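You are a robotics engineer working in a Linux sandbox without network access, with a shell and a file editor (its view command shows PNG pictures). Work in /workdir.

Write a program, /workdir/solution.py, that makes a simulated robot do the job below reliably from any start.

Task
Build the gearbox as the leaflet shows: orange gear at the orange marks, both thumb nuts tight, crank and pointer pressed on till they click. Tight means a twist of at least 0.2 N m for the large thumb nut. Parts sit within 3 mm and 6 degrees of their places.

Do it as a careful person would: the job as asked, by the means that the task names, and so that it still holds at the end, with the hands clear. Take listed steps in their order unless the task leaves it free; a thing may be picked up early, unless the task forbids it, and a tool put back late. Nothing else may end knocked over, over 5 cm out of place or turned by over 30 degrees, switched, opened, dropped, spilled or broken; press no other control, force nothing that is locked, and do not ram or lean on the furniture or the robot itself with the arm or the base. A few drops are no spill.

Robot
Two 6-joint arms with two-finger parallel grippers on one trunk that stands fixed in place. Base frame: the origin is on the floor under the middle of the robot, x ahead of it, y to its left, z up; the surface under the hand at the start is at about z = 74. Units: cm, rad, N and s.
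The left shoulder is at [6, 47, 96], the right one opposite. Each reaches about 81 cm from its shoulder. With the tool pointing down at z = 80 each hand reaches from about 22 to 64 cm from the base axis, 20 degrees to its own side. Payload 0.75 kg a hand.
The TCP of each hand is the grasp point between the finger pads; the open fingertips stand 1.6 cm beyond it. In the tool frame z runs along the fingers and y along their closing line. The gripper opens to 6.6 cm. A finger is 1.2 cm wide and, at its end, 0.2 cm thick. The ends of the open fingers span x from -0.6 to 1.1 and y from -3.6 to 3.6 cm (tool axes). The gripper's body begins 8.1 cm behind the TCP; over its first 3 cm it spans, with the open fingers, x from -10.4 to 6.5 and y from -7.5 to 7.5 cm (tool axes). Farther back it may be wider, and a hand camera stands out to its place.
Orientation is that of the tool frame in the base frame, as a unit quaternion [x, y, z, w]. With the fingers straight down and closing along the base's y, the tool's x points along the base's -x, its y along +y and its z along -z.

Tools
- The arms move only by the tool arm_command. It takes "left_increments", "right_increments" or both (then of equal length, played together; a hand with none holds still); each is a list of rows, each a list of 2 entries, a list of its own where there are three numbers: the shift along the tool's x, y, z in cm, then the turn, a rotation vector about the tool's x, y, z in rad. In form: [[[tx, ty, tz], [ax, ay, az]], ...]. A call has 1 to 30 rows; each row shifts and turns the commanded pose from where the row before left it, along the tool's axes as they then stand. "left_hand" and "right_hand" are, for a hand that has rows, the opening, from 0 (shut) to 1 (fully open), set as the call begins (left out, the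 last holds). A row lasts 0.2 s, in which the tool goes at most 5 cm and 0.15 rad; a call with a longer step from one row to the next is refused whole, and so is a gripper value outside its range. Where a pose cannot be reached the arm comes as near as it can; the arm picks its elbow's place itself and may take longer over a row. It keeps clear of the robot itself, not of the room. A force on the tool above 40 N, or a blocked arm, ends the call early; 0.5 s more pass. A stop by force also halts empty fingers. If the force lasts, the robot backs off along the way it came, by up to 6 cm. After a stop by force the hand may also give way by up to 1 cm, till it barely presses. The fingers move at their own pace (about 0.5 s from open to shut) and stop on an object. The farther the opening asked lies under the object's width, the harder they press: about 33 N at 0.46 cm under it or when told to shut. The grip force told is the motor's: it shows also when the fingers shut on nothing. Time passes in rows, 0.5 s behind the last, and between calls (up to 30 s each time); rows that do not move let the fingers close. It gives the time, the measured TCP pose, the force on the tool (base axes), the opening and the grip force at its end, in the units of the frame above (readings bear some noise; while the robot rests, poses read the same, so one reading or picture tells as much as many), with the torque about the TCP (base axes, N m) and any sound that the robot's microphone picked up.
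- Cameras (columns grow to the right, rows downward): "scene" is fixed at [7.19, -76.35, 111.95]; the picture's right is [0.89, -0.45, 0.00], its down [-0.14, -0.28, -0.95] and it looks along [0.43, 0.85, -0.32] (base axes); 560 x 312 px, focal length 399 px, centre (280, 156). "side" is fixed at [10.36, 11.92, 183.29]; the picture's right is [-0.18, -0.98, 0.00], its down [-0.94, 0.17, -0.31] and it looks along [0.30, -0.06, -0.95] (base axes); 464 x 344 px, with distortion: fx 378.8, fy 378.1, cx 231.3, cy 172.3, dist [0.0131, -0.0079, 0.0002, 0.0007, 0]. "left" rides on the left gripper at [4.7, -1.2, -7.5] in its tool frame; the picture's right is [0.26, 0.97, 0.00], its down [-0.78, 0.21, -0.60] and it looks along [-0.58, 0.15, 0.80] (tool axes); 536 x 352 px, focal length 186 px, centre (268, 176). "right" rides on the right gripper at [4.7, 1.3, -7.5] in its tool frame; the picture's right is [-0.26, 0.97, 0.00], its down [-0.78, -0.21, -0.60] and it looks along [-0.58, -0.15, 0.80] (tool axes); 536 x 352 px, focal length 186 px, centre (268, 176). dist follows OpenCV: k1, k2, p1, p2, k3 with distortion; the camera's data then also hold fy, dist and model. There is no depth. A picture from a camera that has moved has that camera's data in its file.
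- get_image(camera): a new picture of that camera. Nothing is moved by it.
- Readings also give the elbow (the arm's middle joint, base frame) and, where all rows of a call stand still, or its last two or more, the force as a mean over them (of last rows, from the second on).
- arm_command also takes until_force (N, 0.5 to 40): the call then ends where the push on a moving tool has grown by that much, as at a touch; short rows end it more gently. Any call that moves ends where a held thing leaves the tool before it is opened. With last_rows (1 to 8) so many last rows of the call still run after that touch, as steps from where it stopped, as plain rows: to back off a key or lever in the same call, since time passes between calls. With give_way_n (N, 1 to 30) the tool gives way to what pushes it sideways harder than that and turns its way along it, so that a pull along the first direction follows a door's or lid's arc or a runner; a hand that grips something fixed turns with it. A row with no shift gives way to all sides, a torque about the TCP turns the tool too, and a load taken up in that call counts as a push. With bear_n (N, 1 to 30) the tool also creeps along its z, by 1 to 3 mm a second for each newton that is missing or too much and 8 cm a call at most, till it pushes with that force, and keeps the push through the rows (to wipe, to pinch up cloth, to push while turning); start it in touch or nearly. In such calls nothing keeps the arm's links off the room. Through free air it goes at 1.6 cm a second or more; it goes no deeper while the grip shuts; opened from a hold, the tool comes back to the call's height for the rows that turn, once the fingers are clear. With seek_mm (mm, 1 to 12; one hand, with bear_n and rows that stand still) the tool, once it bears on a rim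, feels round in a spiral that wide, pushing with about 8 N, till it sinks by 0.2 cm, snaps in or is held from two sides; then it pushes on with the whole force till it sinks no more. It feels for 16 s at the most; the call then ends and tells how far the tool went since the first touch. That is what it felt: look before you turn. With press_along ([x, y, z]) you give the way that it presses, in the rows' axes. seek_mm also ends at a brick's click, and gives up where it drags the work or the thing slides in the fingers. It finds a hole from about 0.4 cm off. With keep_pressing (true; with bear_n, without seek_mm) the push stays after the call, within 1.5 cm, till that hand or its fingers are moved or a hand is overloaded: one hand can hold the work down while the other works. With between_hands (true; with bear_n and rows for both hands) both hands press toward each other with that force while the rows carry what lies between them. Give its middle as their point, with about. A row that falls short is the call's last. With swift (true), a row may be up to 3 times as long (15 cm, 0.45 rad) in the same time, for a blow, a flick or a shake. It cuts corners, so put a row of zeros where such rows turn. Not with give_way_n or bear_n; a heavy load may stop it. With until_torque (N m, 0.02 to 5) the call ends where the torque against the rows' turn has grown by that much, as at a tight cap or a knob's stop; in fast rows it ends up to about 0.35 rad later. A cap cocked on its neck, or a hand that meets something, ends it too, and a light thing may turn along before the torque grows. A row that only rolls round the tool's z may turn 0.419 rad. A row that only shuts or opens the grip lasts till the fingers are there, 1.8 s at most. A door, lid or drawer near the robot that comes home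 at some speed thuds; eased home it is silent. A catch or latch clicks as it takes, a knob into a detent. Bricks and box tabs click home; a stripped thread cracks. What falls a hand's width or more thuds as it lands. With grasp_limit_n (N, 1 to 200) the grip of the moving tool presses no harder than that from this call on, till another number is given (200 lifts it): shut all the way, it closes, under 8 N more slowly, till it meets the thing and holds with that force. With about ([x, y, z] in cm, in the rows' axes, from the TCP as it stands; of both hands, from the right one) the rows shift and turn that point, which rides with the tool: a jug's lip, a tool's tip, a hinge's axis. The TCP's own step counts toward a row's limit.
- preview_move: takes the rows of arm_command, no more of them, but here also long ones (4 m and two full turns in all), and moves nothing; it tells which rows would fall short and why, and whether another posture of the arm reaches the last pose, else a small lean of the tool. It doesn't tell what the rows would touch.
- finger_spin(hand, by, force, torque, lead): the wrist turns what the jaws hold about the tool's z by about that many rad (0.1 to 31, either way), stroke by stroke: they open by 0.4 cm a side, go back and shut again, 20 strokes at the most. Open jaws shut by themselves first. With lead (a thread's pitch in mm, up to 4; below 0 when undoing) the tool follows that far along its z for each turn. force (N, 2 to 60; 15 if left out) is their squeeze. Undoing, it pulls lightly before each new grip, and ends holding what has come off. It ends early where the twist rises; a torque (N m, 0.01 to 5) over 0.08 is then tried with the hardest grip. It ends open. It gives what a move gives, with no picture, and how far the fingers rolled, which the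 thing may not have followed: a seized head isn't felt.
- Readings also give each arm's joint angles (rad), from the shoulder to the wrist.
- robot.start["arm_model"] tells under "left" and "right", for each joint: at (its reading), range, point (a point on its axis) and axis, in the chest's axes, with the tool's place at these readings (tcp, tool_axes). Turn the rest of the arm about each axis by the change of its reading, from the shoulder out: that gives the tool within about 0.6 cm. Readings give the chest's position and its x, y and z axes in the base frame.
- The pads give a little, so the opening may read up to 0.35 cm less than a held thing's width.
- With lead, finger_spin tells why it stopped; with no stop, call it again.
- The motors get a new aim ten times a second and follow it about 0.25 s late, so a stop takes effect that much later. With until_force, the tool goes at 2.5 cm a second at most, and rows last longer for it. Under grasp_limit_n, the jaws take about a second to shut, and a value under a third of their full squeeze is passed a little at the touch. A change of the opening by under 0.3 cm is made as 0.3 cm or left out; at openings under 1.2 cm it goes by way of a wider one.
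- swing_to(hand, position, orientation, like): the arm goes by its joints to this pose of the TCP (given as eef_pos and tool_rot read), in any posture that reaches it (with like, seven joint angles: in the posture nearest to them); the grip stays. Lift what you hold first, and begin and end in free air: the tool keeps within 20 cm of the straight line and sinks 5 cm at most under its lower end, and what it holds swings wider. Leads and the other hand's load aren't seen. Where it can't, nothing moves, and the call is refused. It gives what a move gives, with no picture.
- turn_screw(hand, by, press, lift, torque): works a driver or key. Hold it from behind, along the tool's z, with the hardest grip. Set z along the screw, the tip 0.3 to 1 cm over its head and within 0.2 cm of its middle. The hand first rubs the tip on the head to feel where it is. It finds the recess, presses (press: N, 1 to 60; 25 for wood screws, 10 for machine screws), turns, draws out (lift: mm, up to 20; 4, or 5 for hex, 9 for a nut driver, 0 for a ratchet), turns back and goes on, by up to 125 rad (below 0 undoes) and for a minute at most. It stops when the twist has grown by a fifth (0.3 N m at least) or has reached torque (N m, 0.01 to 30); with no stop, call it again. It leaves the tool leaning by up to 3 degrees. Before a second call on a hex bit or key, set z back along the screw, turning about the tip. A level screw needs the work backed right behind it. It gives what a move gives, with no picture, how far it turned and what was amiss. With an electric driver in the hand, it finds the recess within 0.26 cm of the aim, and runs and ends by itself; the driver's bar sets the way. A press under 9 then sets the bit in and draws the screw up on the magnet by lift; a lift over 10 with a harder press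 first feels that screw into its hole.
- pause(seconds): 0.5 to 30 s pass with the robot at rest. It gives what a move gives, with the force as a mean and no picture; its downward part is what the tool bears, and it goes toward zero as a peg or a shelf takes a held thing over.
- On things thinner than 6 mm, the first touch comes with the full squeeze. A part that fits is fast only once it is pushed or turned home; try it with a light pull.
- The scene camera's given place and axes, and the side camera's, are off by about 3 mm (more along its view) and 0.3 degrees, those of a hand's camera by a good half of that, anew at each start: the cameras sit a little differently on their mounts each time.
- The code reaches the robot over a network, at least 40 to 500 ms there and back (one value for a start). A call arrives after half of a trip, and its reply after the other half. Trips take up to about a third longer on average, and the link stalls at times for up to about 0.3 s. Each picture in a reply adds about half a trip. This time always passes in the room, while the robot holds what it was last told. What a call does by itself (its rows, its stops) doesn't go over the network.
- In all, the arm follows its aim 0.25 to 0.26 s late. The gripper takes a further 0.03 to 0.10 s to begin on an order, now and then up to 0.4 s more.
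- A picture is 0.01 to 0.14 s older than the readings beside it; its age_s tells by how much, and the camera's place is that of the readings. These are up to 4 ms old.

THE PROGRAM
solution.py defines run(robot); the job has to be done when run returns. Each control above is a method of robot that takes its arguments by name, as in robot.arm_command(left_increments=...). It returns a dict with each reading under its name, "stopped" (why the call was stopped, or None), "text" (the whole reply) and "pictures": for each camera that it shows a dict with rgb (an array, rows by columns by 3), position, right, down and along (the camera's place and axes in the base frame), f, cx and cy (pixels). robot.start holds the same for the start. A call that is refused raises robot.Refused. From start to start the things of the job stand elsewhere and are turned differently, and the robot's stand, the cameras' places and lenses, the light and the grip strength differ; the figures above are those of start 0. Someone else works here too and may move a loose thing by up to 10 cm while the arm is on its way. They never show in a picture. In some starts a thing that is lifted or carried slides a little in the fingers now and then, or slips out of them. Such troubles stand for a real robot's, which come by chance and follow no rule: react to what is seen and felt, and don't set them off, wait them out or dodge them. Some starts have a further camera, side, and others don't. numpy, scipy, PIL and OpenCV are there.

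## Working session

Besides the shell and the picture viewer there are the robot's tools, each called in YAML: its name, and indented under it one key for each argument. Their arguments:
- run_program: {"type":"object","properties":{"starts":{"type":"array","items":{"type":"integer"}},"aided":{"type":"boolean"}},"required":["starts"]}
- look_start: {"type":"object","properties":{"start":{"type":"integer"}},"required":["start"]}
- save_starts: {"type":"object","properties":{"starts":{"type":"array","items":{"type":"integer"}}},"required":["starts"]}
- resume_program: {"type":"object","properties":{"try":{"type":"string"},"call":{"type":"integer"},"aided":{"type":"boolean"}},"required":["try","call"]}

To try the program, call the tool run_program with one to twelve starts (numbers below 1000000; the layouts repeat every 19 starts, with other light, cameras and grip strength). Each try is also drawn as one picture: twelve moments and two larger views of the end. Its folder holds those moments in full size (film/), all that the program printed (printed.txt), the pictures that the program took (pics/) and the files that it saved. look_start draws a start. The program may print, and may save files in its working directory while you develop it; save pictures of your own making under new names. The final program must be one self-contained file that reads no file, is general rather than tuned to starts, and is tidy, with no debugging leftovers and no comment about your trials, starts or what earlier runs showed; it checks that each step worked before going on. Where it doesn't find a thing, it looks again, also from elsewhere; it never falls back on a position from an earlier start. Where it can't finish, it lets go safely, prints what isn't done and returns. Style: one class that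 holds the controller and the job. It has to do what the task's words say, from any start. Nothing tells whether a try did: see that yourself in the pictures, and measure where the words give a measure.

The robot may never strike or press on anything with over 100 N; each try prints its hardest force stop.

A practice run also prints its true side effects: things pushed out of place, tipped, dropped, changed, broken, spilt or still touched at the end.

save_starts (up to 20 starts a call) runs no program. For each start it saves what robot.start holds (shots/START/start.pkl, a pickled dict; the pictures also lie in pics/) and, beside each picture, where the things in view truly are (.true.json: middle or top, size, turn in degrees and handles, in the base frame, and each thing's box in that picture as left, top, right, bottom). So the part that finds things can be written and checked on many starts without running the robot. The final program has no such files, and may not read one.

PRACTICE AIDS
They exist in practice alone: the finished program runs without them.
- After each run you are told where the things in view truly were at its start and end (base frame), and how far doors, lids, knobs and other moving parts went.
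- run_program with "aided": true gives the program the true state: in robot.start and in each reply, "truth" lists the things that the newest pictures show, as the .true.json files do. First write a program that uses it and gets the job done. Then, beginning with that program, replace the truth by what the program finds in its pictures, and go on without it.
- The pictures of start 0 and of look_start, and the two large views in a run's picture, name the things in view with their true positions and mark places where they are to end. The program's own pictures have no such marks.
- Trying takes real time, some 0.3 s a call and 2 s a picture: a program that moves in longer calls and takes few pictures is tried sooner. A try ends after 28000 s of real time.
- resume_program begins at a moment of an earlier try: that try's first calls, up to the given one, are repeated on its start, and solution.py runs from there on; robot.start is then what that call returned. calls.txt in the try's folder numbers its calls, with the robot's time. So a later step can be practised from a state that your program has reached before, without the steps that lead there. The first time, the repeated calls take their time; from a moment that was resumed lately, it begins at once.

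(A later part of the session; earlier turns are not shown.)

run_program:
  starts: [76,77,78,79,80,81,82,83,84,85]
  aided: true

```text
start 76: the program ran to its end; ended at 2241 s after 1430 calls; force stops 0; side effects: none; picture: runs/029_start76/film.png
truly, at the start (base frame, cm): gearbox base middle [43.4, 4.4, 79.0], turned -82.0 degrees; orange gear shaft middle [53.8, 17.0, 78.6], turned -172.0 degrees; blue gear shaft middle [28.2, 33.2, 77.8], turned 149.0 degrees; yellow gear shaft middle [67.5, 39.3, 77.8], turned -1.0 degrees; green gear shaft middle [47.7, 30.5, 77.4], turned -33.0 degrees; red-sealed bearing middle [45.3, -13.8, 75.3], turned -94.0 degrees; red-sealed bearing middle [44.9, -18.7, 75.3], turned -94.0 degrees; red-sealed bearing middle [44.6, -23.7, 75.3], turned -94.0 degrees; red-sealed bearing middle [44.3, -28.7, 75.3], turned -94.0 degrees; red-sealed bearing middle [39.1, -13.3, 75.3], turned -94.0 degrees; red-sealed bearing middle [38.8, -18.3, 75.3], turned -94.0 degrees; red-sealed bearing middle [38.4, -23.3, 75.3], turned -94.0 degrees; red-sealed bearing middle [38.1, -28.3, 75.3], turned -94.0 degrees; bearing bridge middle [50.9, -24.2, 75.8], turned -94.0 degrees; pillar sleeve middle [24.8, 46.7, 76.5], turned 6.0 degrees; pillar sleeve middle [48.1, 36.1, 76.9], turned 104.0 degrees
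truly, at the end (base frame, cm): gearbox base middle [42.5, 4.7, 79.0], turned -79.0 degrees; orange gear shaft middle [41.3, 10.6, 79.7], turned 178.0 degrees; blue gear shaft middle [42.1, 6.7, 78.9], turned 118.0 degrees; yellow gear shaft middle [42.9, 2.7, 78.8], turned -39.0 degrees; green gear shaft middle [43.7, -1.1, 79.6], turned 168.0 degrees; red-sealed bearing middle [42.1, 6.7, 76.0], turned -116.0 degrees; red-sealed bearing middle [43.7, -1.2, 76.0], turned 162.0 degrees; red-sealed bearing middle [42.1, 6.7, 82.0], turned -143.0 degrees; red-sealed bearing middle [43.7, -1.2, 82.0], turned -75.0 degrees; red-sealed bearing middle [41.3, 10.6, 76.0], turned -136.0 degrees; red-sealed bearing middle [42.9, 2.8, 76.0], turned -79.0 degrees; red-sealed bearing middle [41.3, 10.6, 82.0], turned -20.0 degrees; red-sealed bearing middle [42.9, 2.7, 82.1], turned -163.0 degrees; bearing bridge middle [42.5, 4.7, 81.6], turned -78.0 degrees; pillar sleeve middle [44.6, -5.3, 78.6], turned -90.0 degrees; pillar sleeve middle [40.5, 14.7, 78.6], turned 70.0 degrees
[] calls 119 cpu 27 missing [] leaflet True
The bearing does not sit right; trying again.
Setback: the bearing slipped out of the fingers; trying again.
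Setback: the bearing slipped out of the fingers; trying again.

start 77: the program ran to its end; ended at 1615 s after 749 calls; force stops 0; side effects: none; picture: runs/029_start77/film.png
truly, at the start (base frame, cm): gearbox base middle [46.0, 6.3, 79.0], turned -82.0 degrees; orange gear shaft middle [61.0, 43.3, 78.6], turned -111.0 degrees; blue gear shaft middle [39.5, 27.3, 78.2], turned -11.0 degrees; yellow gear shaft middle [39.3, 46.4, 77.8], turned 96.0 degrees; green gear shaft middle [63.9, 34.1, 78.6], turned 0.0 degrees; red-sealed bearing middle [44.5, -14.3, 75.3], turned -85.0 degrees; red-sealed bearing middle [44.9, -19.3, 75.3], turned -85.0 degrees; red-sealed bearing middle [45.3, -24.3, 75.3], turned -85.0 degrees; red-sealed bearing middle [45.7, -29.3, 75.3], turned -85.0 degrees; red-sealed bearing middle [38.3, -14.8, 75.3], turned -85.0 degrees; red-sealed bearing middle [38.7, -19.8, 75.3], turned -85.0 degrees; red-sealed bearing middle [39.1, -24.8, 75.3], turned -85.0 degrees; red-sealed bearing middle [39.5, -29.8, 75.3], turned -85.0 degrees; bearing bridge middle [51.6, -23.8, 75.8], turned -85.0 degrees; pillar sleeve middle [28.8, 25.2, 76.5], turned 21.0 degrees; pillar sleeve middle [35.3, 9.0, 76.5], turned 74.0 degrees
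truly, at the end (base frame, cm): gearbox base middle [46.0, 6.2, 79.0], turned -84.0 degrees; orange gear shaft middle [45.2, 12.1, 79.7], turned -150.0 degrees; blue gear shaft middle [45.8, 8.2, 78.9], turned -38.0 degrees; yellow gear shaft middle [46.4, 4.3, 78.9], turned 112.0 degrees; green gear shaft middle [46.8, 0.2, 79.8], turned -29.0 degrees; red-sealed bearing middle [45.4, 12.2, 76.1], turned 5.0 degrees; red-sealed bearing middle [46.3, 4.3, 76.0], turned -144.0 degrees; red-sealed bearing middle [45.8, -24.3, 75.3], turned -85.0 degrees; red-sealed bearing middle [46.2, -29.3, 75.3], turned -85.0 degrees; red-sealed bearing middle [45.8, 8.2, 76.0], turned 178.0 degrees; red-sealed bearing middle [46.6, 0.3, 76.1], turned -42.0 degrees; red-sealed bearing middle [39.6, -24.8, 75.3], turned -85.0 degrees; red-sealed bearing middle [40.0, -29.8, 75.3], turned -85.0 degrees; bearing bridge middle [49.5, -23.9, 76.2], turned -85.0 degrees; pillar sleeve middle [47.1, -3.9, 78.6], turned 15.0 degrees; pillar sleeve middle [45.1, 16.4, 78.6], turned 90.0 degrees
[] calls 118 cpu 26 missing [] leaflet True
Setback: the bearing slipped out of the fingers; trying again.
Setback: the fingers missed the bridge; trying again.
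Setback: the bridge is not where it was; trying again.
FAILED step 10 y", line 1970, in fit
    put = self.pick_up(step.parts, step.seat)
  File "/tmp/gb.py", line 1918, in pick_up
    raise Unfinished(f'no {parts[0].name} was found')
gb.Unfinished: no bridge was found

start 78: the program ran to its end; ended at 2054 s after 1193 calls; force stops 0; side effects: none; picture: runs/029_start78/film.png
truly, at the start (base frame, cm): gearbox base middle [48.1, -0.3, 79.0], turned -86.0 degrees; orange gear shaft middle [42.7, 35.1, 79.0], turned -158.0 degrees; blue gear shaft middle [49.1, 17.7, 78.2], turned -76.0 degrees; yellow gear shaft middle [30.9, 25.4, 77.8], turned -157.0 degrees; green gear shaft middle [65.0, 30.5, 78.6], turned 58.0 degrees; red-sealed bearing middle [49.5, -18.7, 75.3], turned -86.0 degrees; red-sealed bearing middle [49.9, -23.7, 75.3], turned -86.0 degrees; red-sealed bearing middle [50.2, -28.7, 75.3], turned -86.0 degrees; red-sealed bearing middle [50.6, -33.7, 75.3], turned -86.0 degrees; red-sealed bearing middle [43.4, -19.1, 75.3], turned -86.0 degrees; red-sealed bearing middle [43.7, -24.1, 75.3], turned -86.0 degrees; red-sealed bearing middle [44.0, -29.1, 75.3], turned -86.0 degrees; red-sealed bearing middle [44.4, -34.1, 75.3], turned -86.0 degrees; bearing bridge middle [56.5, -28.3, 75.8], turned -86.0 degrees; pillar sleeve middle [56.1, 9.8, 76.5], turned -129.0 degrees; pillar sleeve middle [49.5, 35.0, 76.9], turned 76.0 degrees
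truly, at the end (base frame, cm): gearbox base middle [44.9, 6.1, 79.7], turned -82.0 degrees; orange gear shaft middle [34.3, 15.5, 76.9], turned -32.0 degrees; blue gear shaft middle [44.7, 8.1, 79.7], turned -68.0 degrees; yellow gear shaft middle [45.1, 4.1, 79.5], turned -106.0 degrees; green gear shaft middle [45.7, 0.1, 80.0], turned 29.0 degrees; red-sealed bearing middle [44.1, 12.2, 77.1], turned -79.0 degrees; red-sealed bearing middle [45.2, 4.3, 76.7], turned -81.0 degrees; red-sealed bearing middle [31.8, 16.1, 75.2], turned 156.0 degrees; red-sealed bearing middle [50.6, -33.9, 75.3], turned -85.0 degrees; red-sealed bearing middle [44.6, 8.3, 76.9], turned -43.0 degrees; red-sealed bearing middle [45.7, 0.4, 76.4], turned 167.0 degrees; red-sealed bearing middle [36.9, 7.1, 74.4], turned -28.0 degrees; red-sealed bearing middle [44.4, -34.5, 75.3], turned -85.0 degrees; bearing bridge middle [30.9, 10.1, 75.6], turned -103.0 degrees; pillar sleeve middle [43.5, 16.2, 80.0], turned -114.0 degrees; pillar sleeve middle [46.4, -3.9, 78.7], turned 50.0 degrees
['OFF red-sealed bearing [0.9 0.5 0.1] tilt 0/0', 'OFF red-sealed bearing [0.9 0.5 0.1] tilt 0/0', 'OFF red-sealed bearing [1.  0.5 0.1] tilt 0/0', 'OFF red-sealed bearing [1.  0.4 0.1] tilt 0/0', 'OFF red-sealed bearing [0.9 0.4 0. ] tilt 0/0', 'OFF red-sealed bearing [1.  0.4 0. ] tilt 0/0', 'OFF red-sealed bearing [1.  0.4 0.1] tilt 0/0', 'OFF bearing bridge [1.  0.5 0.1] tilt 0/0', 'OFF green gear shaft [ 0.5  0.7 -0. ] tilt 0/0'] calls 114 cpu 24 missing [] leaflet True
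Setback: the bearing slipped out of the fingers; trying again.
Setback: the bearing slipped out of the fingers; trying again.
The bearing does not sit right; trying again.
The bearing does not sit right; trying again.
Setback: the bearing is not where it was; trying again.
The bearing does not sit right; trying again.
Setback: the bearing is not where it was; trying again.
Setback: the bearing slipped out of the fingers; trying again.
Setback: the bearing slipped out of the fingers; trying again.
Setback: the bearing slipped out of the fingers; trying again.
FAILED step 11                                 ~~~~~^^^^^^
  File "/tmp/gb.py", line 1982, in fit
    raise Unfinished(f'the {step.parts[0].name} could not be fitted')
gb.Unfinished: the bearing could not be fitted

start 79: the program ran to its end; ended at 2834 s after 1537 calls; force stops 1, the hardest at 40 N; side effects: none; picture: runs/029_start79/film.png
truly, at the start (base frame, cm): gearbox base middle [48.7, 4.9, 79.0], turned -109.0 degrees; orange gear shaft middle [37.9, 38.6, 78.6], turned 120.0 degrees; blue gear shaft middle [62.2, 35.8, 77.8], turned -36.0 degrees; yellow gear shaft middle [33.2, 26.2, 77.8], turned -35.0 degrees; green gear shaft middle [54.3, 54.8, 78.6], turned 179.0 degrees; red-sealed bearing middle [50.0, -13.6, 75.3], turned -90.0 degrees; red-sealed bearing middle [50.0, -18.6, 75.3], turned -90.0 degrees; red-sealed bearing middle [49.9, -23.6, 75.3], turned -90.0 degrees; red-sealed bearing middle [49.9, -28.6, 75.3], turned -90.0 degrees; red-sealed bearing middle [43.8, -13.5, 75.3], turned -90.0 degrees; red-sealed bearing middle [43.8, -18.5, 75.3], turned -90.0 degrees; red-sealed bearing middle [43.7, -23.5, 75.3], turned -90.0 degrees; red-sealed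 bearing middle [43.7, -28.5, 75.3], turned -90.0 degrees; bearing bridge middle [56.2, -23.6, 75.8], turned -90.0 degrees; pillar sleeve middle [46.3, 42.6, 76.9], turned 174.0 degrees; pillar sleeve middle [50.5, 43.1, 76.9], turned 75.0 degrees
truly, at the end (base frame, cm): gearbox base middle [47.7, 6.4, 79.0], turned -117.0 degrees; orange gear shaft middle [50.4, 11.7, 79.6], turned 82.0 degrees; blue gear shaft middle [48.6, 8.1, 78.9], turned -60.0 degrees; yellow gear shaft middle [46.8, 4.6, 78.9], turned -27.0 degrees; green gear shaft middle [44.9, 1.1, 79.7], turned 119.0 degrees; red-sealed bearing middle [50.4, 11.7, 76.0], turned 41.0 degrees; red-sealed bearing middle [44.9, 1.0, 76.0], turned -86.0 degrees; red-sealed bearing middle [50.4, 11.7, 82.0], turned -50.0 degrees; red-sealed bearing middle [46.8, 4.6, 82.1], turned 4.0 degrees; red-sealed bearing middle [48.6, 8.1, 76.0], turned -34.0 degrees; red-sealed bearing middle [46.8, 4.6, 76.0], turned -62.0 degrees; red-sealed bearing middle [48.6, 8.2, 82.0], turned -27.0 degrees; red-sealed bearing middle [44.9, 1.1, 82.1], turned -40.0 degrees; bearing bridge middle [47.7, 6.4, 81.6], turned -117.0 degrees; pillar sleeve middle [52.3, 15.4, 78.6], turned 135.0 degrees; pillar sleeve middle [43.0, -2.8, 78.6], turned -113.0 degrees
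[] calls 119 cpu 23 missing [] leaflet True
Setback: the bearing is not where it was; trying again.
Setback: the thumb nut did not get tight; trying again.
The pointer does not sit right; trying again.
FAILED step 17 (put.part, step.seat)
    ~~~~~~~~~~~^^^^^^^^^^^^^^^^^^^^^
  File "/tmp/gb.py", line 1907, in click_home
    raise Unfinished(f'the {cap.name} did not click')
gb.Unfinished: the pointer did not click

start 80: the program ran to its end; ended at 2071 s after 1313 calls; force stops 0; side effects: none; picture: runs/029_start80/film.png
truly, at the start (base frame, cm): gearbox base middle [45.6, 6.7, 79.0], turned -89.0 degrees; orange gear shaft middle [54.7, 8.9, 78.6], turned 99.0 degrees; blue gear shaft middle [33.3, 10.1, 77.8], turned -148.0 degrees; yellow gear shaft middle [57.3, 40.8, 78.2], turned 178.0 degrees; green gear shaft middle [41.1, 56.2, 78.6], turned -128.0 degrees; red-sealed bearing middle [47.0, -12.6, 75.3], turned -94.0 degrees; red-sealed bearing middle [46.6, -17.6, 75.3], turned -94.0 degrees; red-sealed bearing middle [46.2, -22.5, 75.3], turned -94.0 degrees; red-sealed bearing middle [45.9, -27.5, 75.3], turned -94.0 degrees; red-sealed bearing middle [40.8, -12.1, 75.3], turned -94.0 degrees; red-sealed bearing middle [40.4, -17.1, 75.3], turned -94.0 degrees; red-sealed bearing middle [40.1, -22.1, 75.3], turned -94.0 degrees; red-sealed bearing middle [39.7, -27.1, 75.3], turned -94.0 degrees; bearing bridge middle [52.5, -23.0, 75.8], turned -94.0 degrees; pillar sleeve middle [28.5, 28.8, 76.5], turned 40.0 degrees; pillar sleeve middle [61.4, 33.6, 76.5], turned 51.0 degrees
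truly, at the end (base frame, cm): gearbox base middle [45.1, 5.9, 79.0], turned -92.0 degrees; orange gear shaft middle [46.0, 11.8, 80.1], turned 117.0 degrees; blue gear shaft middle [45.2, 8.1, 78.9], turned -179.0 degrees; yellow gear shaft middle [45.1, 3.8, 78.9], turned 158.0 degrees; green gear shaft middle [44.9, -0.1, 79.6], turned 171.0 degrees; red-sealed bearing middle [45.2, 7.9, 76.1], turned -51.0 degrees; red-sealed bearing middle [45.1, 3.9, 76.0], turned -161.0 degrees; red-sealed bearing middle [43.4, 11.9, 83.8], turned -60.0 degrees; red-sealed bearing middle [46.6, 11.7, 82.5], turned -96.0 degrees; red-sealed bearing middle [45.3, 11.9, 76.0], turned 83.0 degrees; red-sealed bearing middle [44.9, -0.1, 76.0], turned -97.0 degrees; red-sealed bearing middle [44.1, 11.9, 82.9], turned -42.0 degrees; red-sealed bearing middle [40.0, -25.2, 75.3], turned -93.0 degrees; bearing bridge middle [45.0, 5.9, 81.6], turned -92.0 degrees; pillar sleeve middle [45.4, 16.1, 78.6], turned -6.0 degrees; pillar sleeve middle [44.7, -4.3, 78.6], turned 20.0 degrees
[] calls 118 cpu 26 missing [] leaflet True
Setback: the fingers missed the bearing; trying again.
Setback: the bearing is not where it was; trying again.
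The bearing does not sit right; trying again.
The bearing does not sit right; trying again.
Setback: the bearing is not where it was; trying again.
Setback: the bearing slipped out of the fingers; trying again.
Setback: the fingers missed the bearing; trying again.
Setback: the bearing did not go over the shaft of the orange gear; trying again.
Setback: the bearing slipped out of the fingers; trying again.
The bearing does not sit right; trying again.
FAILED step 11                                 ~~~~~^^^^^^
  File "/tmp/gb.py", line 1982, in fit
    raise Unfinished(f'the {step.parts[0].name} could not be fitted')
gb.Unfinished: the bearing could not be fitted

start 81: the program ran to its end; ended at 2126 s after 1255 calls; force stops 8, the hardest at 58 N; side effects: none; picture: runs/029_start81/film.png
truly, at the start (base frame, cm): gearbox base middle [46.2, 1.4, 79.0], turned -91.0 degrees; orange gear shaft middle [56.0, 33.6, 79.0], turned 0.0 degrees; blue gear shaft middle [35.6, 18.0, 77.8], turned 173.0 degrees; yellow gear shaft middle [36.1, 9.5, 77.8], turned 166.0 degrees; green gear shaft middle [36.1, 37.8, 78.6], turned -24.0 degrees; red-sealed bearing middle [50.6, -18.6, 75.3], turned -93.0 degrees; red-sealed bearing middle [50.3, -23.5, 75.3], turned -93.0 degrees; red-sealed bearing middle [50.0, -28.5, 75.3], turned -93.0 degrees; red-sealed bearing middle [49.7, -33.5, 75.3], turned -93.0 degrees; red-sealed bearing middle [44.4, -18.2, 75.3], turned -93.0 degrees; red-sealed bearing middle [44.1, -23.2, 75.3], turned -93.0 degrees; red-sealed bearing middle [43.8, -28.2, 75.3], turned -93.0 degrees; red-sealed bearing middle [43.5, -33.2, 75.3], turned -93.0 degrees; bearing bridge middle [56.3, -28.9, 75.8], turned -93.0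 degrees; pillar sleeve middle [64.0, 31.5, 76.5], turned -28.0 degrees; pillar sleeve middle [34.8, -6.4, 76.5], turned 58.0 degrees
truly, at the end (base frame, cm): gearbox base middle [46.0, 1.2, 79.0], turned -91.0 degrees; orange gear shaft middle [46.1, 7.2, 79.6], turned -9.0 degrees; blue gear shaft middle [46.0, 3.1, 78.9], turned 166.0 degrees; yellow gear shaft middle [45.8, -0.8, 78.9], turned 150.0 degrees; green gear shaft middle [45.7, -4.8, 79.7], turned 12.0 degrees; red-sealed bearing middle [46.0, 3.2, 76.0], turned -131.0 degrees; red-sealed bearing middle [45.9, -4.8, 76.0], turned 167.0 degrees; red-sealed bearing middle [46.1, 7.2, 83.2], turned -93.0 degrees; red-sealed bearing middle [32.3, -3.5, 74.4], turned -47.0 degrees; red-sealed bearing middle [46.1, 7.2, 76.0], turned -131.0 degrees; red-sealed bearing middle [45.9, -0.8, 76.0], turned -101.0 degrees; red-sealed bearing middle [46.1, 7.2, 82.4], turned -122.0 degrees; red-sealed bearing middle [46.1, 7.2, 84.0], turned -2.0 degrees; bearing bridge middle [46.0, 1.2, 81.6], turned -91.0 degrees; pillar sleeve middle [45.8, -9.0, 78.6], turned -59.0 degrees; pillar sleeve middle [46.2, 11.4, 78.6], turned 66.0 degrees
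['OFF red-sealed bearing [-0.4 -1.  -0. ] tilt 0/0', 'OFF red-sealed bearing [-0.5 -1.   0. ] tilt 0/0', 'OFF red-sealed bearing [-0.6 -1.   0.1] tilt 0/0', 'OFF red-sealed bearing [-0.4 -0.8 -0.1] tilt 0/0', 'OFF red-sealed bearing [-0.5 -0.8 -0. ] tilt 0/0', 'OFF red-sealed bearing [-0.6 -0.8  0. ] tilt 0/0', 'OFF pillar sleeve [ 0.4 -1.  -0.1] tilt 1/0', 'OFF bearing bridge [-0.5 -1.1  0.1] tilt 0/0', 'OFF orange gear shaft [ 0.4 -0.8  0. ] tilt 1/0'] calls 120 cpu 23 missing [] leaflet True
The bearing does not sit right; trying again.
Setback: the bearing is not where it was; trying again.
The bearing does not sit right; trying again.
Setback: the bearing slipped out of the fingers; trying again.
The bearing does not sit right; trying again.
Setback: the bearing slipped out of the fingers; trying again.
Setback: the bearing did not go over the shaft of the orange gear; trying again.
Setback: the bearing did not go over the shaft of the orange gear; trying again.
FAILED step 11                                 ~~~~~^^^^^^
  File "/tmp/gb.py", line 1982, in fit
    raise Unfinished(f'the {step.parts[0].name} could not be fitted')
gb.Unfinished: the bearing could not be fitted

start 82: the program ran to its end; ended at 3123 s after 1724 calls; force stops 0; side effects: none; picture: runs/029_start82/film.png
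truly, at the start (base frame, cm): gearbox base middle [53.3, 15.2, 79.0], turned -88.0 degrees; orange gear shaft middle [60.3, 54.3, 79.0], turned 146.0 degrees; blue gear shaft middle [61.0, 39.0, 78.2], turned 172.0 degrees; yellow gear shaft middle [41.3, 61.4, 77.8], turned 2.0 degrees; green gear shaft middle [42.1, 26.5, 78.6], turned 54.0 degrees; red-sealed bearing middle [55.0, -3.2, 75.3], turned -89.0 degrees; red-sealed bearing middle [55.1, -8.2, 75.3], turned -89.0 degrees; red-sealed bearing middle [55.2, -13.2, 75.3], turned -89.0 degrees; red-sealed bearing middle [55.3, -18.2, 75.3], turned -89.0 degrees; red-sealed bearing middle [48.8, -3.3, 75.3], turned -89.0 degrees; red-sealed bearing middle [48.9, -8.3, 75.3], turned -89.0 degrees; red-sealed bearing middle [49.0, -13.3, 75.3], turned -89.0 degrees; red-sealed bearing middle [49.1, -18.3, 75.3], turned -89.0 degrees; bearing bridge middle [61.5, -13.1, 75.8], turned -89.0 degrees; pillar sleeve middle [33.5, 31.3, 76.5], turned -36.0 degrees; pillar sleeve middle [53.1, 65.2, 76.5], turned -28.0 degrees
truly, at the end (base frame, cm): gearbox base middle [51.3, 16.4, 79.0], turned -94.0 degrees; orange gear shaft middle [51.7, 22.4, 79.6], turned 74.0 degrees; blue gear shaft middle [51.4, 18.4, 78.8], turned 172.0 degrees; yellow gear shaft middle [51.2, 14.4, 78.8], turned -65.0 degrees; green gear shaft middle [50.9, 10.4, 79.6], turned 42.0 degrees; red-sealed bearing middle [51.7, 22.3, 76.0], turned 45.0 degrees; red-sealed bearing middle [51.2, 14.4, 76.0], turned -30.0 degrees; red-sealed bearing middle [50.9, 10.4, 76.0], turned -81.0 degrees; red-sealed bearing middle [51.2, 14.4, 82.1], turned -10.0 degrees; red-sealed bearing middle [51.4, 18.4, 76.0], turned -67.0 degrees; red-sealed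 bearing middle [51.7, 22.4, 82.1], turned -35.0 degrees; red-sealed bearing middle [51.4, 18.4, 82.0], turned 8.0 degrees; red-sealed bearing middle [50.9, 10.4, 82.1], turned -3.0 degrees; bearing bridge middle [51.3, 16.4, 81.6], turned -94.0 degrees; pillar sleeve middle [52.0, 26.6, 78.6], turned -23.0 degrees; pillar sleeve middle [50.7, 6.2, 78.6], turned -121.0 degrees
['OFF pillar sleeve [-1.   0.6  0. ] tilt 1/0', 'OFF yellow gear shaft [-0.9  0.4  0. ] tilt 1/0'] calls 120 cpu 20 missing [] leaflet True

start 83: the program ran to its end; ended at 2389 s after 1484 calls; force stops 1, the hardest at 40 N; side effects: none; picture: runs/029_start83/film.png
truly, at the start (base frame, cm): gearbox base middle [50.3, 0.4, 79.0], turned -68.0 degrees; orange gear shaft middle [67.2, 41.7, 78.6], turned -104.0 degrees; blue gear shaft middle [32.6, 1.5, 77.8], turned 67.0 degrees; yellow gear shaft middle [56.4, 22.1, 78.2], turned 27.0 degrees; green gear shaft middle [31.2, 31.1, 78.6], turned -41.0 degrees; red-sealed bearing middle [48.5, -18.5, 75.3], turned -87.0 degrees; red-sealed bearing middle [48.8, -23.5, 75.3], turned -87.0 degrees; red-sealed bearing middle [49.1, -28.5, 75.3], turned -87.0 degrees; red-sealed bearing middle [49.4, -33.5, 75.3], turned -87.0 degrees; red-sealed bearing middle [42.3, -18.9, 75.3], turned -87.0 degrees; red-sealed bearing middle [42.6, -23.9, 75.3], turned -87.0 degrees; red-sealed bearing middle [42.9, -28.9, 75.3], turned -87.0 degrees; red-sealed bearing middle [43.2, -33.9, 75.3], turned -87.0 degrees; bearing bridge middle [55.4, -28.1, 75.8], turned -87.0 degrees; pillar sleeve middle [66.8, 24.2, 76.5], turned -118.0 degrees; pillar sleeve middle [37.3, 8.8, 76.5], turned -8.0 degrees
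truly, at the end (base frame, cm): gearbox base middle [43.1, -6.7, 79.0], turned -38.0 degrees; orange gear shaft middle [38.4, -3.2, 79.7], turned -169.0 degrees; blue gear shaft middle [41.4, -5.7, 78.9], turned 19.0 degrees; yellow gear shaft middle [44.8, -8.0, 78.9], turned 22.0 degrees; green gear shaft middle [47.9, -10.3, 79.7], turned 100.0 degrees; red-sealed bearing middle [38.3, -3.1, 76.1], turned 15.0 degrees; red-sealed bearing middle [47.8, -10.4, 76.1], turned -156.0 degrees; red-sealed bearing middle [49.1, -30.7, 75.3], turned -88.0 degrees; red-sealed bearing middle [49.3, -35.7, 75.3], turned -87.0 degrees; red-sealed bearing middle [41.5, -5.6, 76.0], turned -1.0 degrees; red-sealed bearing middle [44.6, -8.0, 76.1], turned -86.0 degrees; red-sealed bearing middle [42.9, -30.9, 75.3], turned -88.0 degrees; red-sealed bearing middle [43.1, -35.9, 75.3], turned -88.0 degrees; bearing bridge middle [27.1, -24.7, 74.5], turned -89.0 degrees; pillar sleeve middle [51.1, -12.9, 78.6], turned 98.0 degrees; pillar sleeve middle [34.9, -0.5, 78.6], turned -12.0 degrees
['OFF pillar sleeve [ 0.9 -0.9 -0. ] tilt 0/0', 'OFF orange gear shaft [ 1.2 -0.7  0. ] tilt 0/0', 'OFF yellow gear shaft [ 0.9 -0.7  0. ] tilt 0/0', 'OFF green gear shaft [ 1.  -0.3 -0.1] tilt 0/0'] calls 118 cpu 23 missing [] leaflet True
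Setback: the bearing slipped out of the fingers; trying again.
The bearing does not sit right; trying again.
Setback: the bearing slipped out of the fingers; trying again.
Setback: the bearing slipped out of the fingers; trying again.
Setback: the bearing slipped out of the fingers; trying again.
Setback: the bearing is not where it was; trying again.
Setback: the bearing is not where it was; trying again.
Setback: the blue gear is not where it was; trying again.
Setback: the bridge did not go over the studs; trying again.
Setback: the bridge did not go over the studs; trying again.
Setback: the bridge did not go over the studs; trying again.
Setback: the bridge did not go over the studs; trying again.
Setback: the bridge did not go over the studs; trying again.
Setback: the bridge did not go over the studs; trying again.
Setback: the bridge did not go over the studs; trying again.
Setback: the bridge did not go over the studs; trying again.
FAILED step 10                                  ~~~~~^^^^^^
  File "/tmp/gb.py", line 1982, in fit
    raise Unfinished(f'the {step.parts[0].name} could not be fitted')
gb.Unfinished: the bridge could not be fitted

start 84: the program ran to its end; ended at 2149 s after 1225 calls; force stops 7, the hardest at 72 N; side effects: none; picture: runs/029_start84/film.png
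truly, at the start (base frame, cm): gearbox base middle [49.8, -1.1, 79.0], turned -81.0 degrees; orange gear shaft middle [32.1, 22.3, 78.6], turned 34.0 degrees; blue gear shaft middle [36.8, 6.2, 77.8], turned 50.0 degrees; yellow gear shaft middle [64.9, 35.5, 77.8], turned 116.0 degrees; green gear shaft middle [57.5, 23.1, 79.0], turned 108.0 degrees; red-sealed bearing middle [50.3, -18.4, 75.3], turned -89.0 degrees; red-sealed bearing middle [50.4, -23.4, 75.3], turned -89.0 degrees; red-sealed bearing middle [50.4, -28.4, 75.3], turned -89.0 degrees; red-sealed bearing middle [50.5, -33.4, 75.3], turned -89.0 degrees; red-sealed bearing middle [44.1, -18.5, 75.3], turned -89.0 degrees; red-sealed bearing middle [44.2, -23.5, 75.3], turned -89.0 degrees; red-sealed bearing middle [44.2, -28.5, 75.3], turned -89.0 degrees; red-sealed bearing middle [44.3, -33.5, 75.3], turned -89.0 degrees; bearing bridge middle [56.7, -28.3, 75.8], turned -89.0 degrees; pillar sleeve middle [40.0, 27.5, 76.9], turned 57.0 degrees; pillar sleeve middle [31.6, 37.2, 76.5], turned 85.0 degrees
truly, at the end (base frame, cm): gearbox base middle [45.0, 0.7, 79.0], turned -53.0 degrees; orange gear shaft middle [36.4, 6.2, 80.0], turned -69.0 degrees; blue gear shaft middle [32.7, 5.3, 78.3], turned 46.0 degrees; yellow gear shaft middle [29.2, 3.5, 77.7], turned -45.0 degrees; green gear shaft middle [26.2, 0.8, 77.7], turned 80.0 degrees; red-sealed bearing middle [41.5, 5.5, 76.0], turned -105.0 degrees; red-sealed bearing middle [46.2, -0.9, 76.1], turned -61.0 degrees; red-sealed bearing middle [34.6, 7.4, 82.8], turned 168.0 degrees; red-sealed bearing middle [31.5, 5.5, 81.7], turned -161.0 degrees; red-sealed bearing middle [43.8, 2.3, 76.0], turned -120.0 degrees; red-sealed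 bearing middle [48.6, -4.1, 76.1], turned -168.0 degrees; red-sealed bearing middle [34.1, 7.7, 83.4], turned -124.0 degrees; red-sealed bearing middle [44.3, -33.5, 75.3], turned -89.0 degrees; bearing bridge middle [29.8, 4.5, 80.9], turned -155.0 degrees; pillar sleeve middle [39.0, 8.9, 78.6], turned 74.0 degrees; pillar sleeve middle [51.2, -7.4, 78.6], turned 91.0 degrees
[] calls 118 cpu 23 missing [] leaflet True
Setback: the bearing slipped out of the fingers; trying again.
The bearing does not sit right; trying again.
Setback: the bearing is not where it was; trying again.
The bearing does not sit right; trying again.
Setback: the bearing is not where it was; trying again.
The bearing does not sit right; trying again.
Setback: the bearing did not go over the shaft of the blue gear; trying again.
Setback: the bearing is not where it was; trying again.
Setback: the bearing slipped out of the fingers; trying again.
Setback: the fingers missed the bearing; trying again.
Setback: the fingers missed the bearing; trying again.
Setback: the fingers missed the bearing; trying again.
Setback: the fingers missed the bearing; trying again.
FAILED step 12                                 ~~~~~^^^^^^
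  File "/tmp/gb.py", line 1982, in fit
    raise Unfinished(f'the {step.parts[0].name} could not be fitted')
gb.Unfinished: the bearing could not be fitted

start 85: the program ran to its end; ended at 1997 s after 1287 calls; force stops 8, the hardest at 54 N; side effects: none; picture: runs/029_start85/film.png
truly, at the start (base frame, cm): gearbox base middle [45.4, -6.2, 79.0], turned -87.0 degrees; orange gear shaft middle [55.5, 16.7, 79.0], turned -62.0 degrees; blue gear shaft middle [34.4, -2.0, 77.8], turned 96.0 degrees; yellow gear shaft middle [33.2, 23.2, 77.8], turned -67.0 degrees; green gear shaft middle [42.8, 40.7, 78.6], turned -139.0 degrees; red-sealed bearing middle [49.6, -23.3, 75.3], turned -92.0 degrees; red-sealed bearing middle [49.4, -28.3, 75.3], turned -92.0 degrees; red-sealed bearing middle [49.3, -33.2, 75.3], turned -92.0 degrees; red-sealed bearing middle [49.2, -38.2, 75.3], turned -92.0 degrees; red-sealed bearing middle [43.4, -23.1, 75.3], turned -92.0 degrees; red-sealed bearing middle [43.2, -28.1, 75.3], turned -92.0 degrees; red-sealed bearing middle [43.1, -33.1, 75.3], turned -92.0 degrees; red-sealed bearing middle [43.0, -38.1, 75.3], turned -92.0 degrees; bearing bridge middle [55.6, -33.4, 75.8], turned -92.0 degrees; pillar sleeve middle [51.2, 28.1, 76.9], turned -70.0 degrees; pillar sleeve middle [51.6, 42.2, 76.5], turned -120.0 degrees
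truly, at the end (base frame, cm): gearbox base middle [46.7, -5.5, 79.0], turned -94.0 degrees; orange gear shaft middle [47.7, 0.6, 80.5], turned -97.0 degrees; blue gear shaft middle [46.9, -3.5, 78.9], turned 49.0 degrees; yellow gear shaft middle [46.8, -7.5, 78.9], turned -56.0 degrees; green gear shaft middle [46.4, -11.5, 79.7], turned -96.0 degrees; red-sealed bearing middle [46.9, -3.5, 76.0], turned -162.0 degrees; red-sealed bearing middle [46.4, -11.5, 76.1], turned 168.0 degrees; red-sealed bearing middle [46.4, 0.5, 83.5], turned -44.0 degrees; red-sealed bearing middle [37.2, 8.2, 74.4], turned -94.0 degrees; red-sealed bearing middle [47.1, 0.5, 76.0], turned -94.0 degrees; red-sealed bearing middle [46.6, -7.5, 76.1], turned -132.0 degrees; red-sealed bearing middle [46.7, 0.5, 82.8], turned -43.0 degrees; red-sealed bearing middle [46.1, 0.5, 84.3], turned -3.0 degrees; bearing bridge middle [46.7, -5.5, 81.7], turned -94.0 degrees; pillar sleeve middle [47.5, 4.7, 78.6], turned -87.0 degrees; pillar sleeve middle [46.1, -15.7, 78.6], turned -167.0 degrees
['MISSING yellow gear shaft [33.6, 28.1, 76.3] t122'] calls 120 cpu 23 missing [] leaflet True
Setback: the yellow gear is not where it was; trying again.
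The bearing does not sit right; trying again.
Setback: the fingers missed the bearing; trying again.
The bearing does not sit right; trying again.
The bearing does not sit right; trying again.
Setback: the bearing is not where it was; trying again.
The bearing does not sit right; trying again.
Setback: the bearing slipped out of the fingers; trying again.
Setback: the bearing did not go over the shaft of the orange gear; trying again.
FAILED step 11                                 ~~~~~^^^^^^
  File "/tmp/gb.py", line 1982, in fit
    raise Unfinished(f'the {step.parts[0].name} could not be fitted')
gb.Unfinished: the bearing could not be fitted
```

```bash
cd /workdir; for d in runs/029_*; do echo "== ${d: -2}: $(grep -o 'DONE [0-9]* in [0-9]* calls sup [0-9.None]*' $d/log.txt | awk '{printf "%s:%s(%s) ",$2,$4,$7}')"; done; cat > tools/lg.sh <<'EOF'
#!/bin/bash
# lg.sh RUN_START FROM TO : compact log lines
awk -v a=$2 -v b=$3 '{n=substr($1,2)+0; if(n>=a&&n<=b) print}' /workdir/runs/*$1/log.txt | sed -E 's/^\[([0-9]+) [0-9]+s\] +/\1 /; s/ +/ /g; s/\[ /[/g; s/ \]/]/g; s/push 0.0//; s/np.float64//g; s/move /m/; s/ part / P/; s/ err / e/; s/\. / /g; s/\.\]/]/g' | cut -c1-${4:-150}
EOF
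chmod +x tools/lg.sh; for s in 78 80 81 84 85; do grep -n "STEP 11" runs/029_start$s/log.txt | cut -c1-40; done
```

```text
== 76: 0:55(1.0) 1:47(1.0) 2:30(1.0) 3:31(1.0) 4:37(0.96) 5:38(0.85) 6:42(0.92) 7:39(0.96) 8:36(0.45) 9:66(0.16) 10:35(0.95) 11:94(1.0) 12:81(1.0) 13:72(1.0) 14:142(1.0) 15:170(0.91) 16:165(0.87) 17:46(0.84) 18:41(0.85) 
== 77: 0:86(1.0) 1:30(1.0) 2:25(1.0) 3:23(1.0) 4:39(0.88) 5:33(0.78) 6:31(0.82) 7:30(0.82) 8:38(0.2) 9:71(0.07) 
== 78: 0:102(1.0) 1:44(1.0) 2:49(1.0) 3:48(1.0) 4:63(0.87) 5:30(0.86) 6:34(0.82) 7:39(0.9) 8:37(0.21) 9:56(0.05) 10:27(0.97) 
== 79: 0:74(1.0) 1:76(1.0) 2:178(1.0) 3:23(1.0) 4:30(0.95) 5:36(0.87) 6:36(0.96) 7:39(0.91) 8:35(0.51) 9:45(None) 10:29(0.99) 11:94(0.9) 12:94(1.0) 13:42(1.0) 14:65(1.0) 15:214(0.93) 16:160(0.87) 
== 80: 0:51(1.0) 1:111(1.0) 2:64(1.0) 3:106(1.0) 4:48(0.95) 5:29(0.79) 6:29(0.88) 7:63(0.86) 8:33(0.55) 9:70(0.0) 10:34(0.98) 
== 81: 0:25(1.0) 1:30(1.0) 2:25(1.0) 3:57(1.0) 4:31(0.96) 5:31(0.88) 6:32(0.83) 7:32(0.93) 8:28(0.6) 9:58(0.0) 10:36(0.97) 
== 82: 0:66(1.0) 1:52(1.0) 2:168(1.0) 3:97(1.0) 4:35(0.85) 5:36(0.72) 6:41(0.79) 7:34(0.83) 8:41(0.41) 9:37(0.61) 10:66(0.92) 11:82(1.0) 12:95(1.0) 13:141(1.0) 14:117(1.0) 15:175(0.97) 16:239(0.98) 17:32(0.82) 18:34(0.88) 
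== 83: 0:50(1.0) 1:245(1.0) 2:80(1.0) 3:95(1.0) 4:69(0.9) 5:52(0.77) 6:40(0.89) 7:42(0.88) 8:35(0.08) 9:60(0.25) 
== 84: 0:39(0.96) 1:61(1.0) 2:28(1.0) 3:49(1.0) 4:31(0.87) 5:27(0.9) 6:34(0.89) 7:31(0.98) 8:32(0.34) 9:57(0.03) 10:29(1.0) 11:317(0.0) 
== 85: 0:24(1.0) 1:24(1.0) 2:22(1.0) 3:24(1.0) 4:33(0.94) 5:36(0.81) 6:68(0.81) 7:33(0.93) 8:30(0.29) 9:57(0.09) 10:36(0.92) 
759:[643 1161s] === STEP 11 bearing
894:[756 1263s] === STEP 11 bearing
600:[505 930s] === STEP 11 bearing
638:[536 969s] === STEP 11 bearing
597:[507 873s] === STEP 11 bearing
```

```bash
cd /workdir; ls; wc -l src/*.py tools/*.py; cat tools/lg.sh; cat solution.py
```

```text
pics
runs
shots
solution.py
src
start0
tools
view
   398 src/a_geo.py
   132 src/b_shapes.py
   318 src/c_core.py
   142 src/d_motion.py
   330 src/e_find.py
   163 src/f_plan.py
   225 src/g_hand.py
   314 src/h_job.py
    58 tools/arm.py
     5 tools/build.py
     7 tools/cal9.py
    83 tools/dev.py
    64 tools/exp_all.py
    41 tools/exp_insert.py
   203 tools/geo.py
   113 tools/hooks.py
    30 tools/insp.py
    25 tools/off.py
    14 tools/ov.py
    15 tools/plot.py
    11 tools/sheet.py
     3 tools/sub.py
    34 tools/sv.py
    16 tools/t_bore.py
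    13 tools/t_find.py
    18 tools/t_insp.py
    17 tools/t_vote.py
     6 tools/up.py
    77 tools/vis.py
  2875 total
#!/bin/bash
# lg.sh RUN_START FROM TO : compact log lines
awk -v a=$2 -v b=$3 '{n=substr($1,2)+0; if(n>=a&&n<=b) print}' /workdir/runs/*$1/log.txt | sed -E 's/^\[([0-9]+) [0-9]+s\] +/\1 /; s/ +/ /g; s/\[ /[/g; s/ \]/]/g; s/push 0.0//; s/np.float64//g; s/move /m/; s/ part / P/; s/ err / e/; s/\. / /g; s/\.\]/]/g' | cut -c1-${4:-150}
import sys; sys.path.insert(0,'/workdir/tools')
from hooks import *
def run(robot):
    b=Dev(robot); b.get_ready(); b.report(); b.save('s0'); b.run_steps()
    if b.crank.seat is not None:
        try:
            st=b.steps()[15]; nut=[n for n in b.nuts if np.allclose(n.seat,st.seat)][0]; b.log('RECHECK'); b.tighten(nut,st.seat)
        except Exception as e: b.log('recheck failed',repr(e))
    b.withdraw(); b.other('scene'); b.log('END')
```

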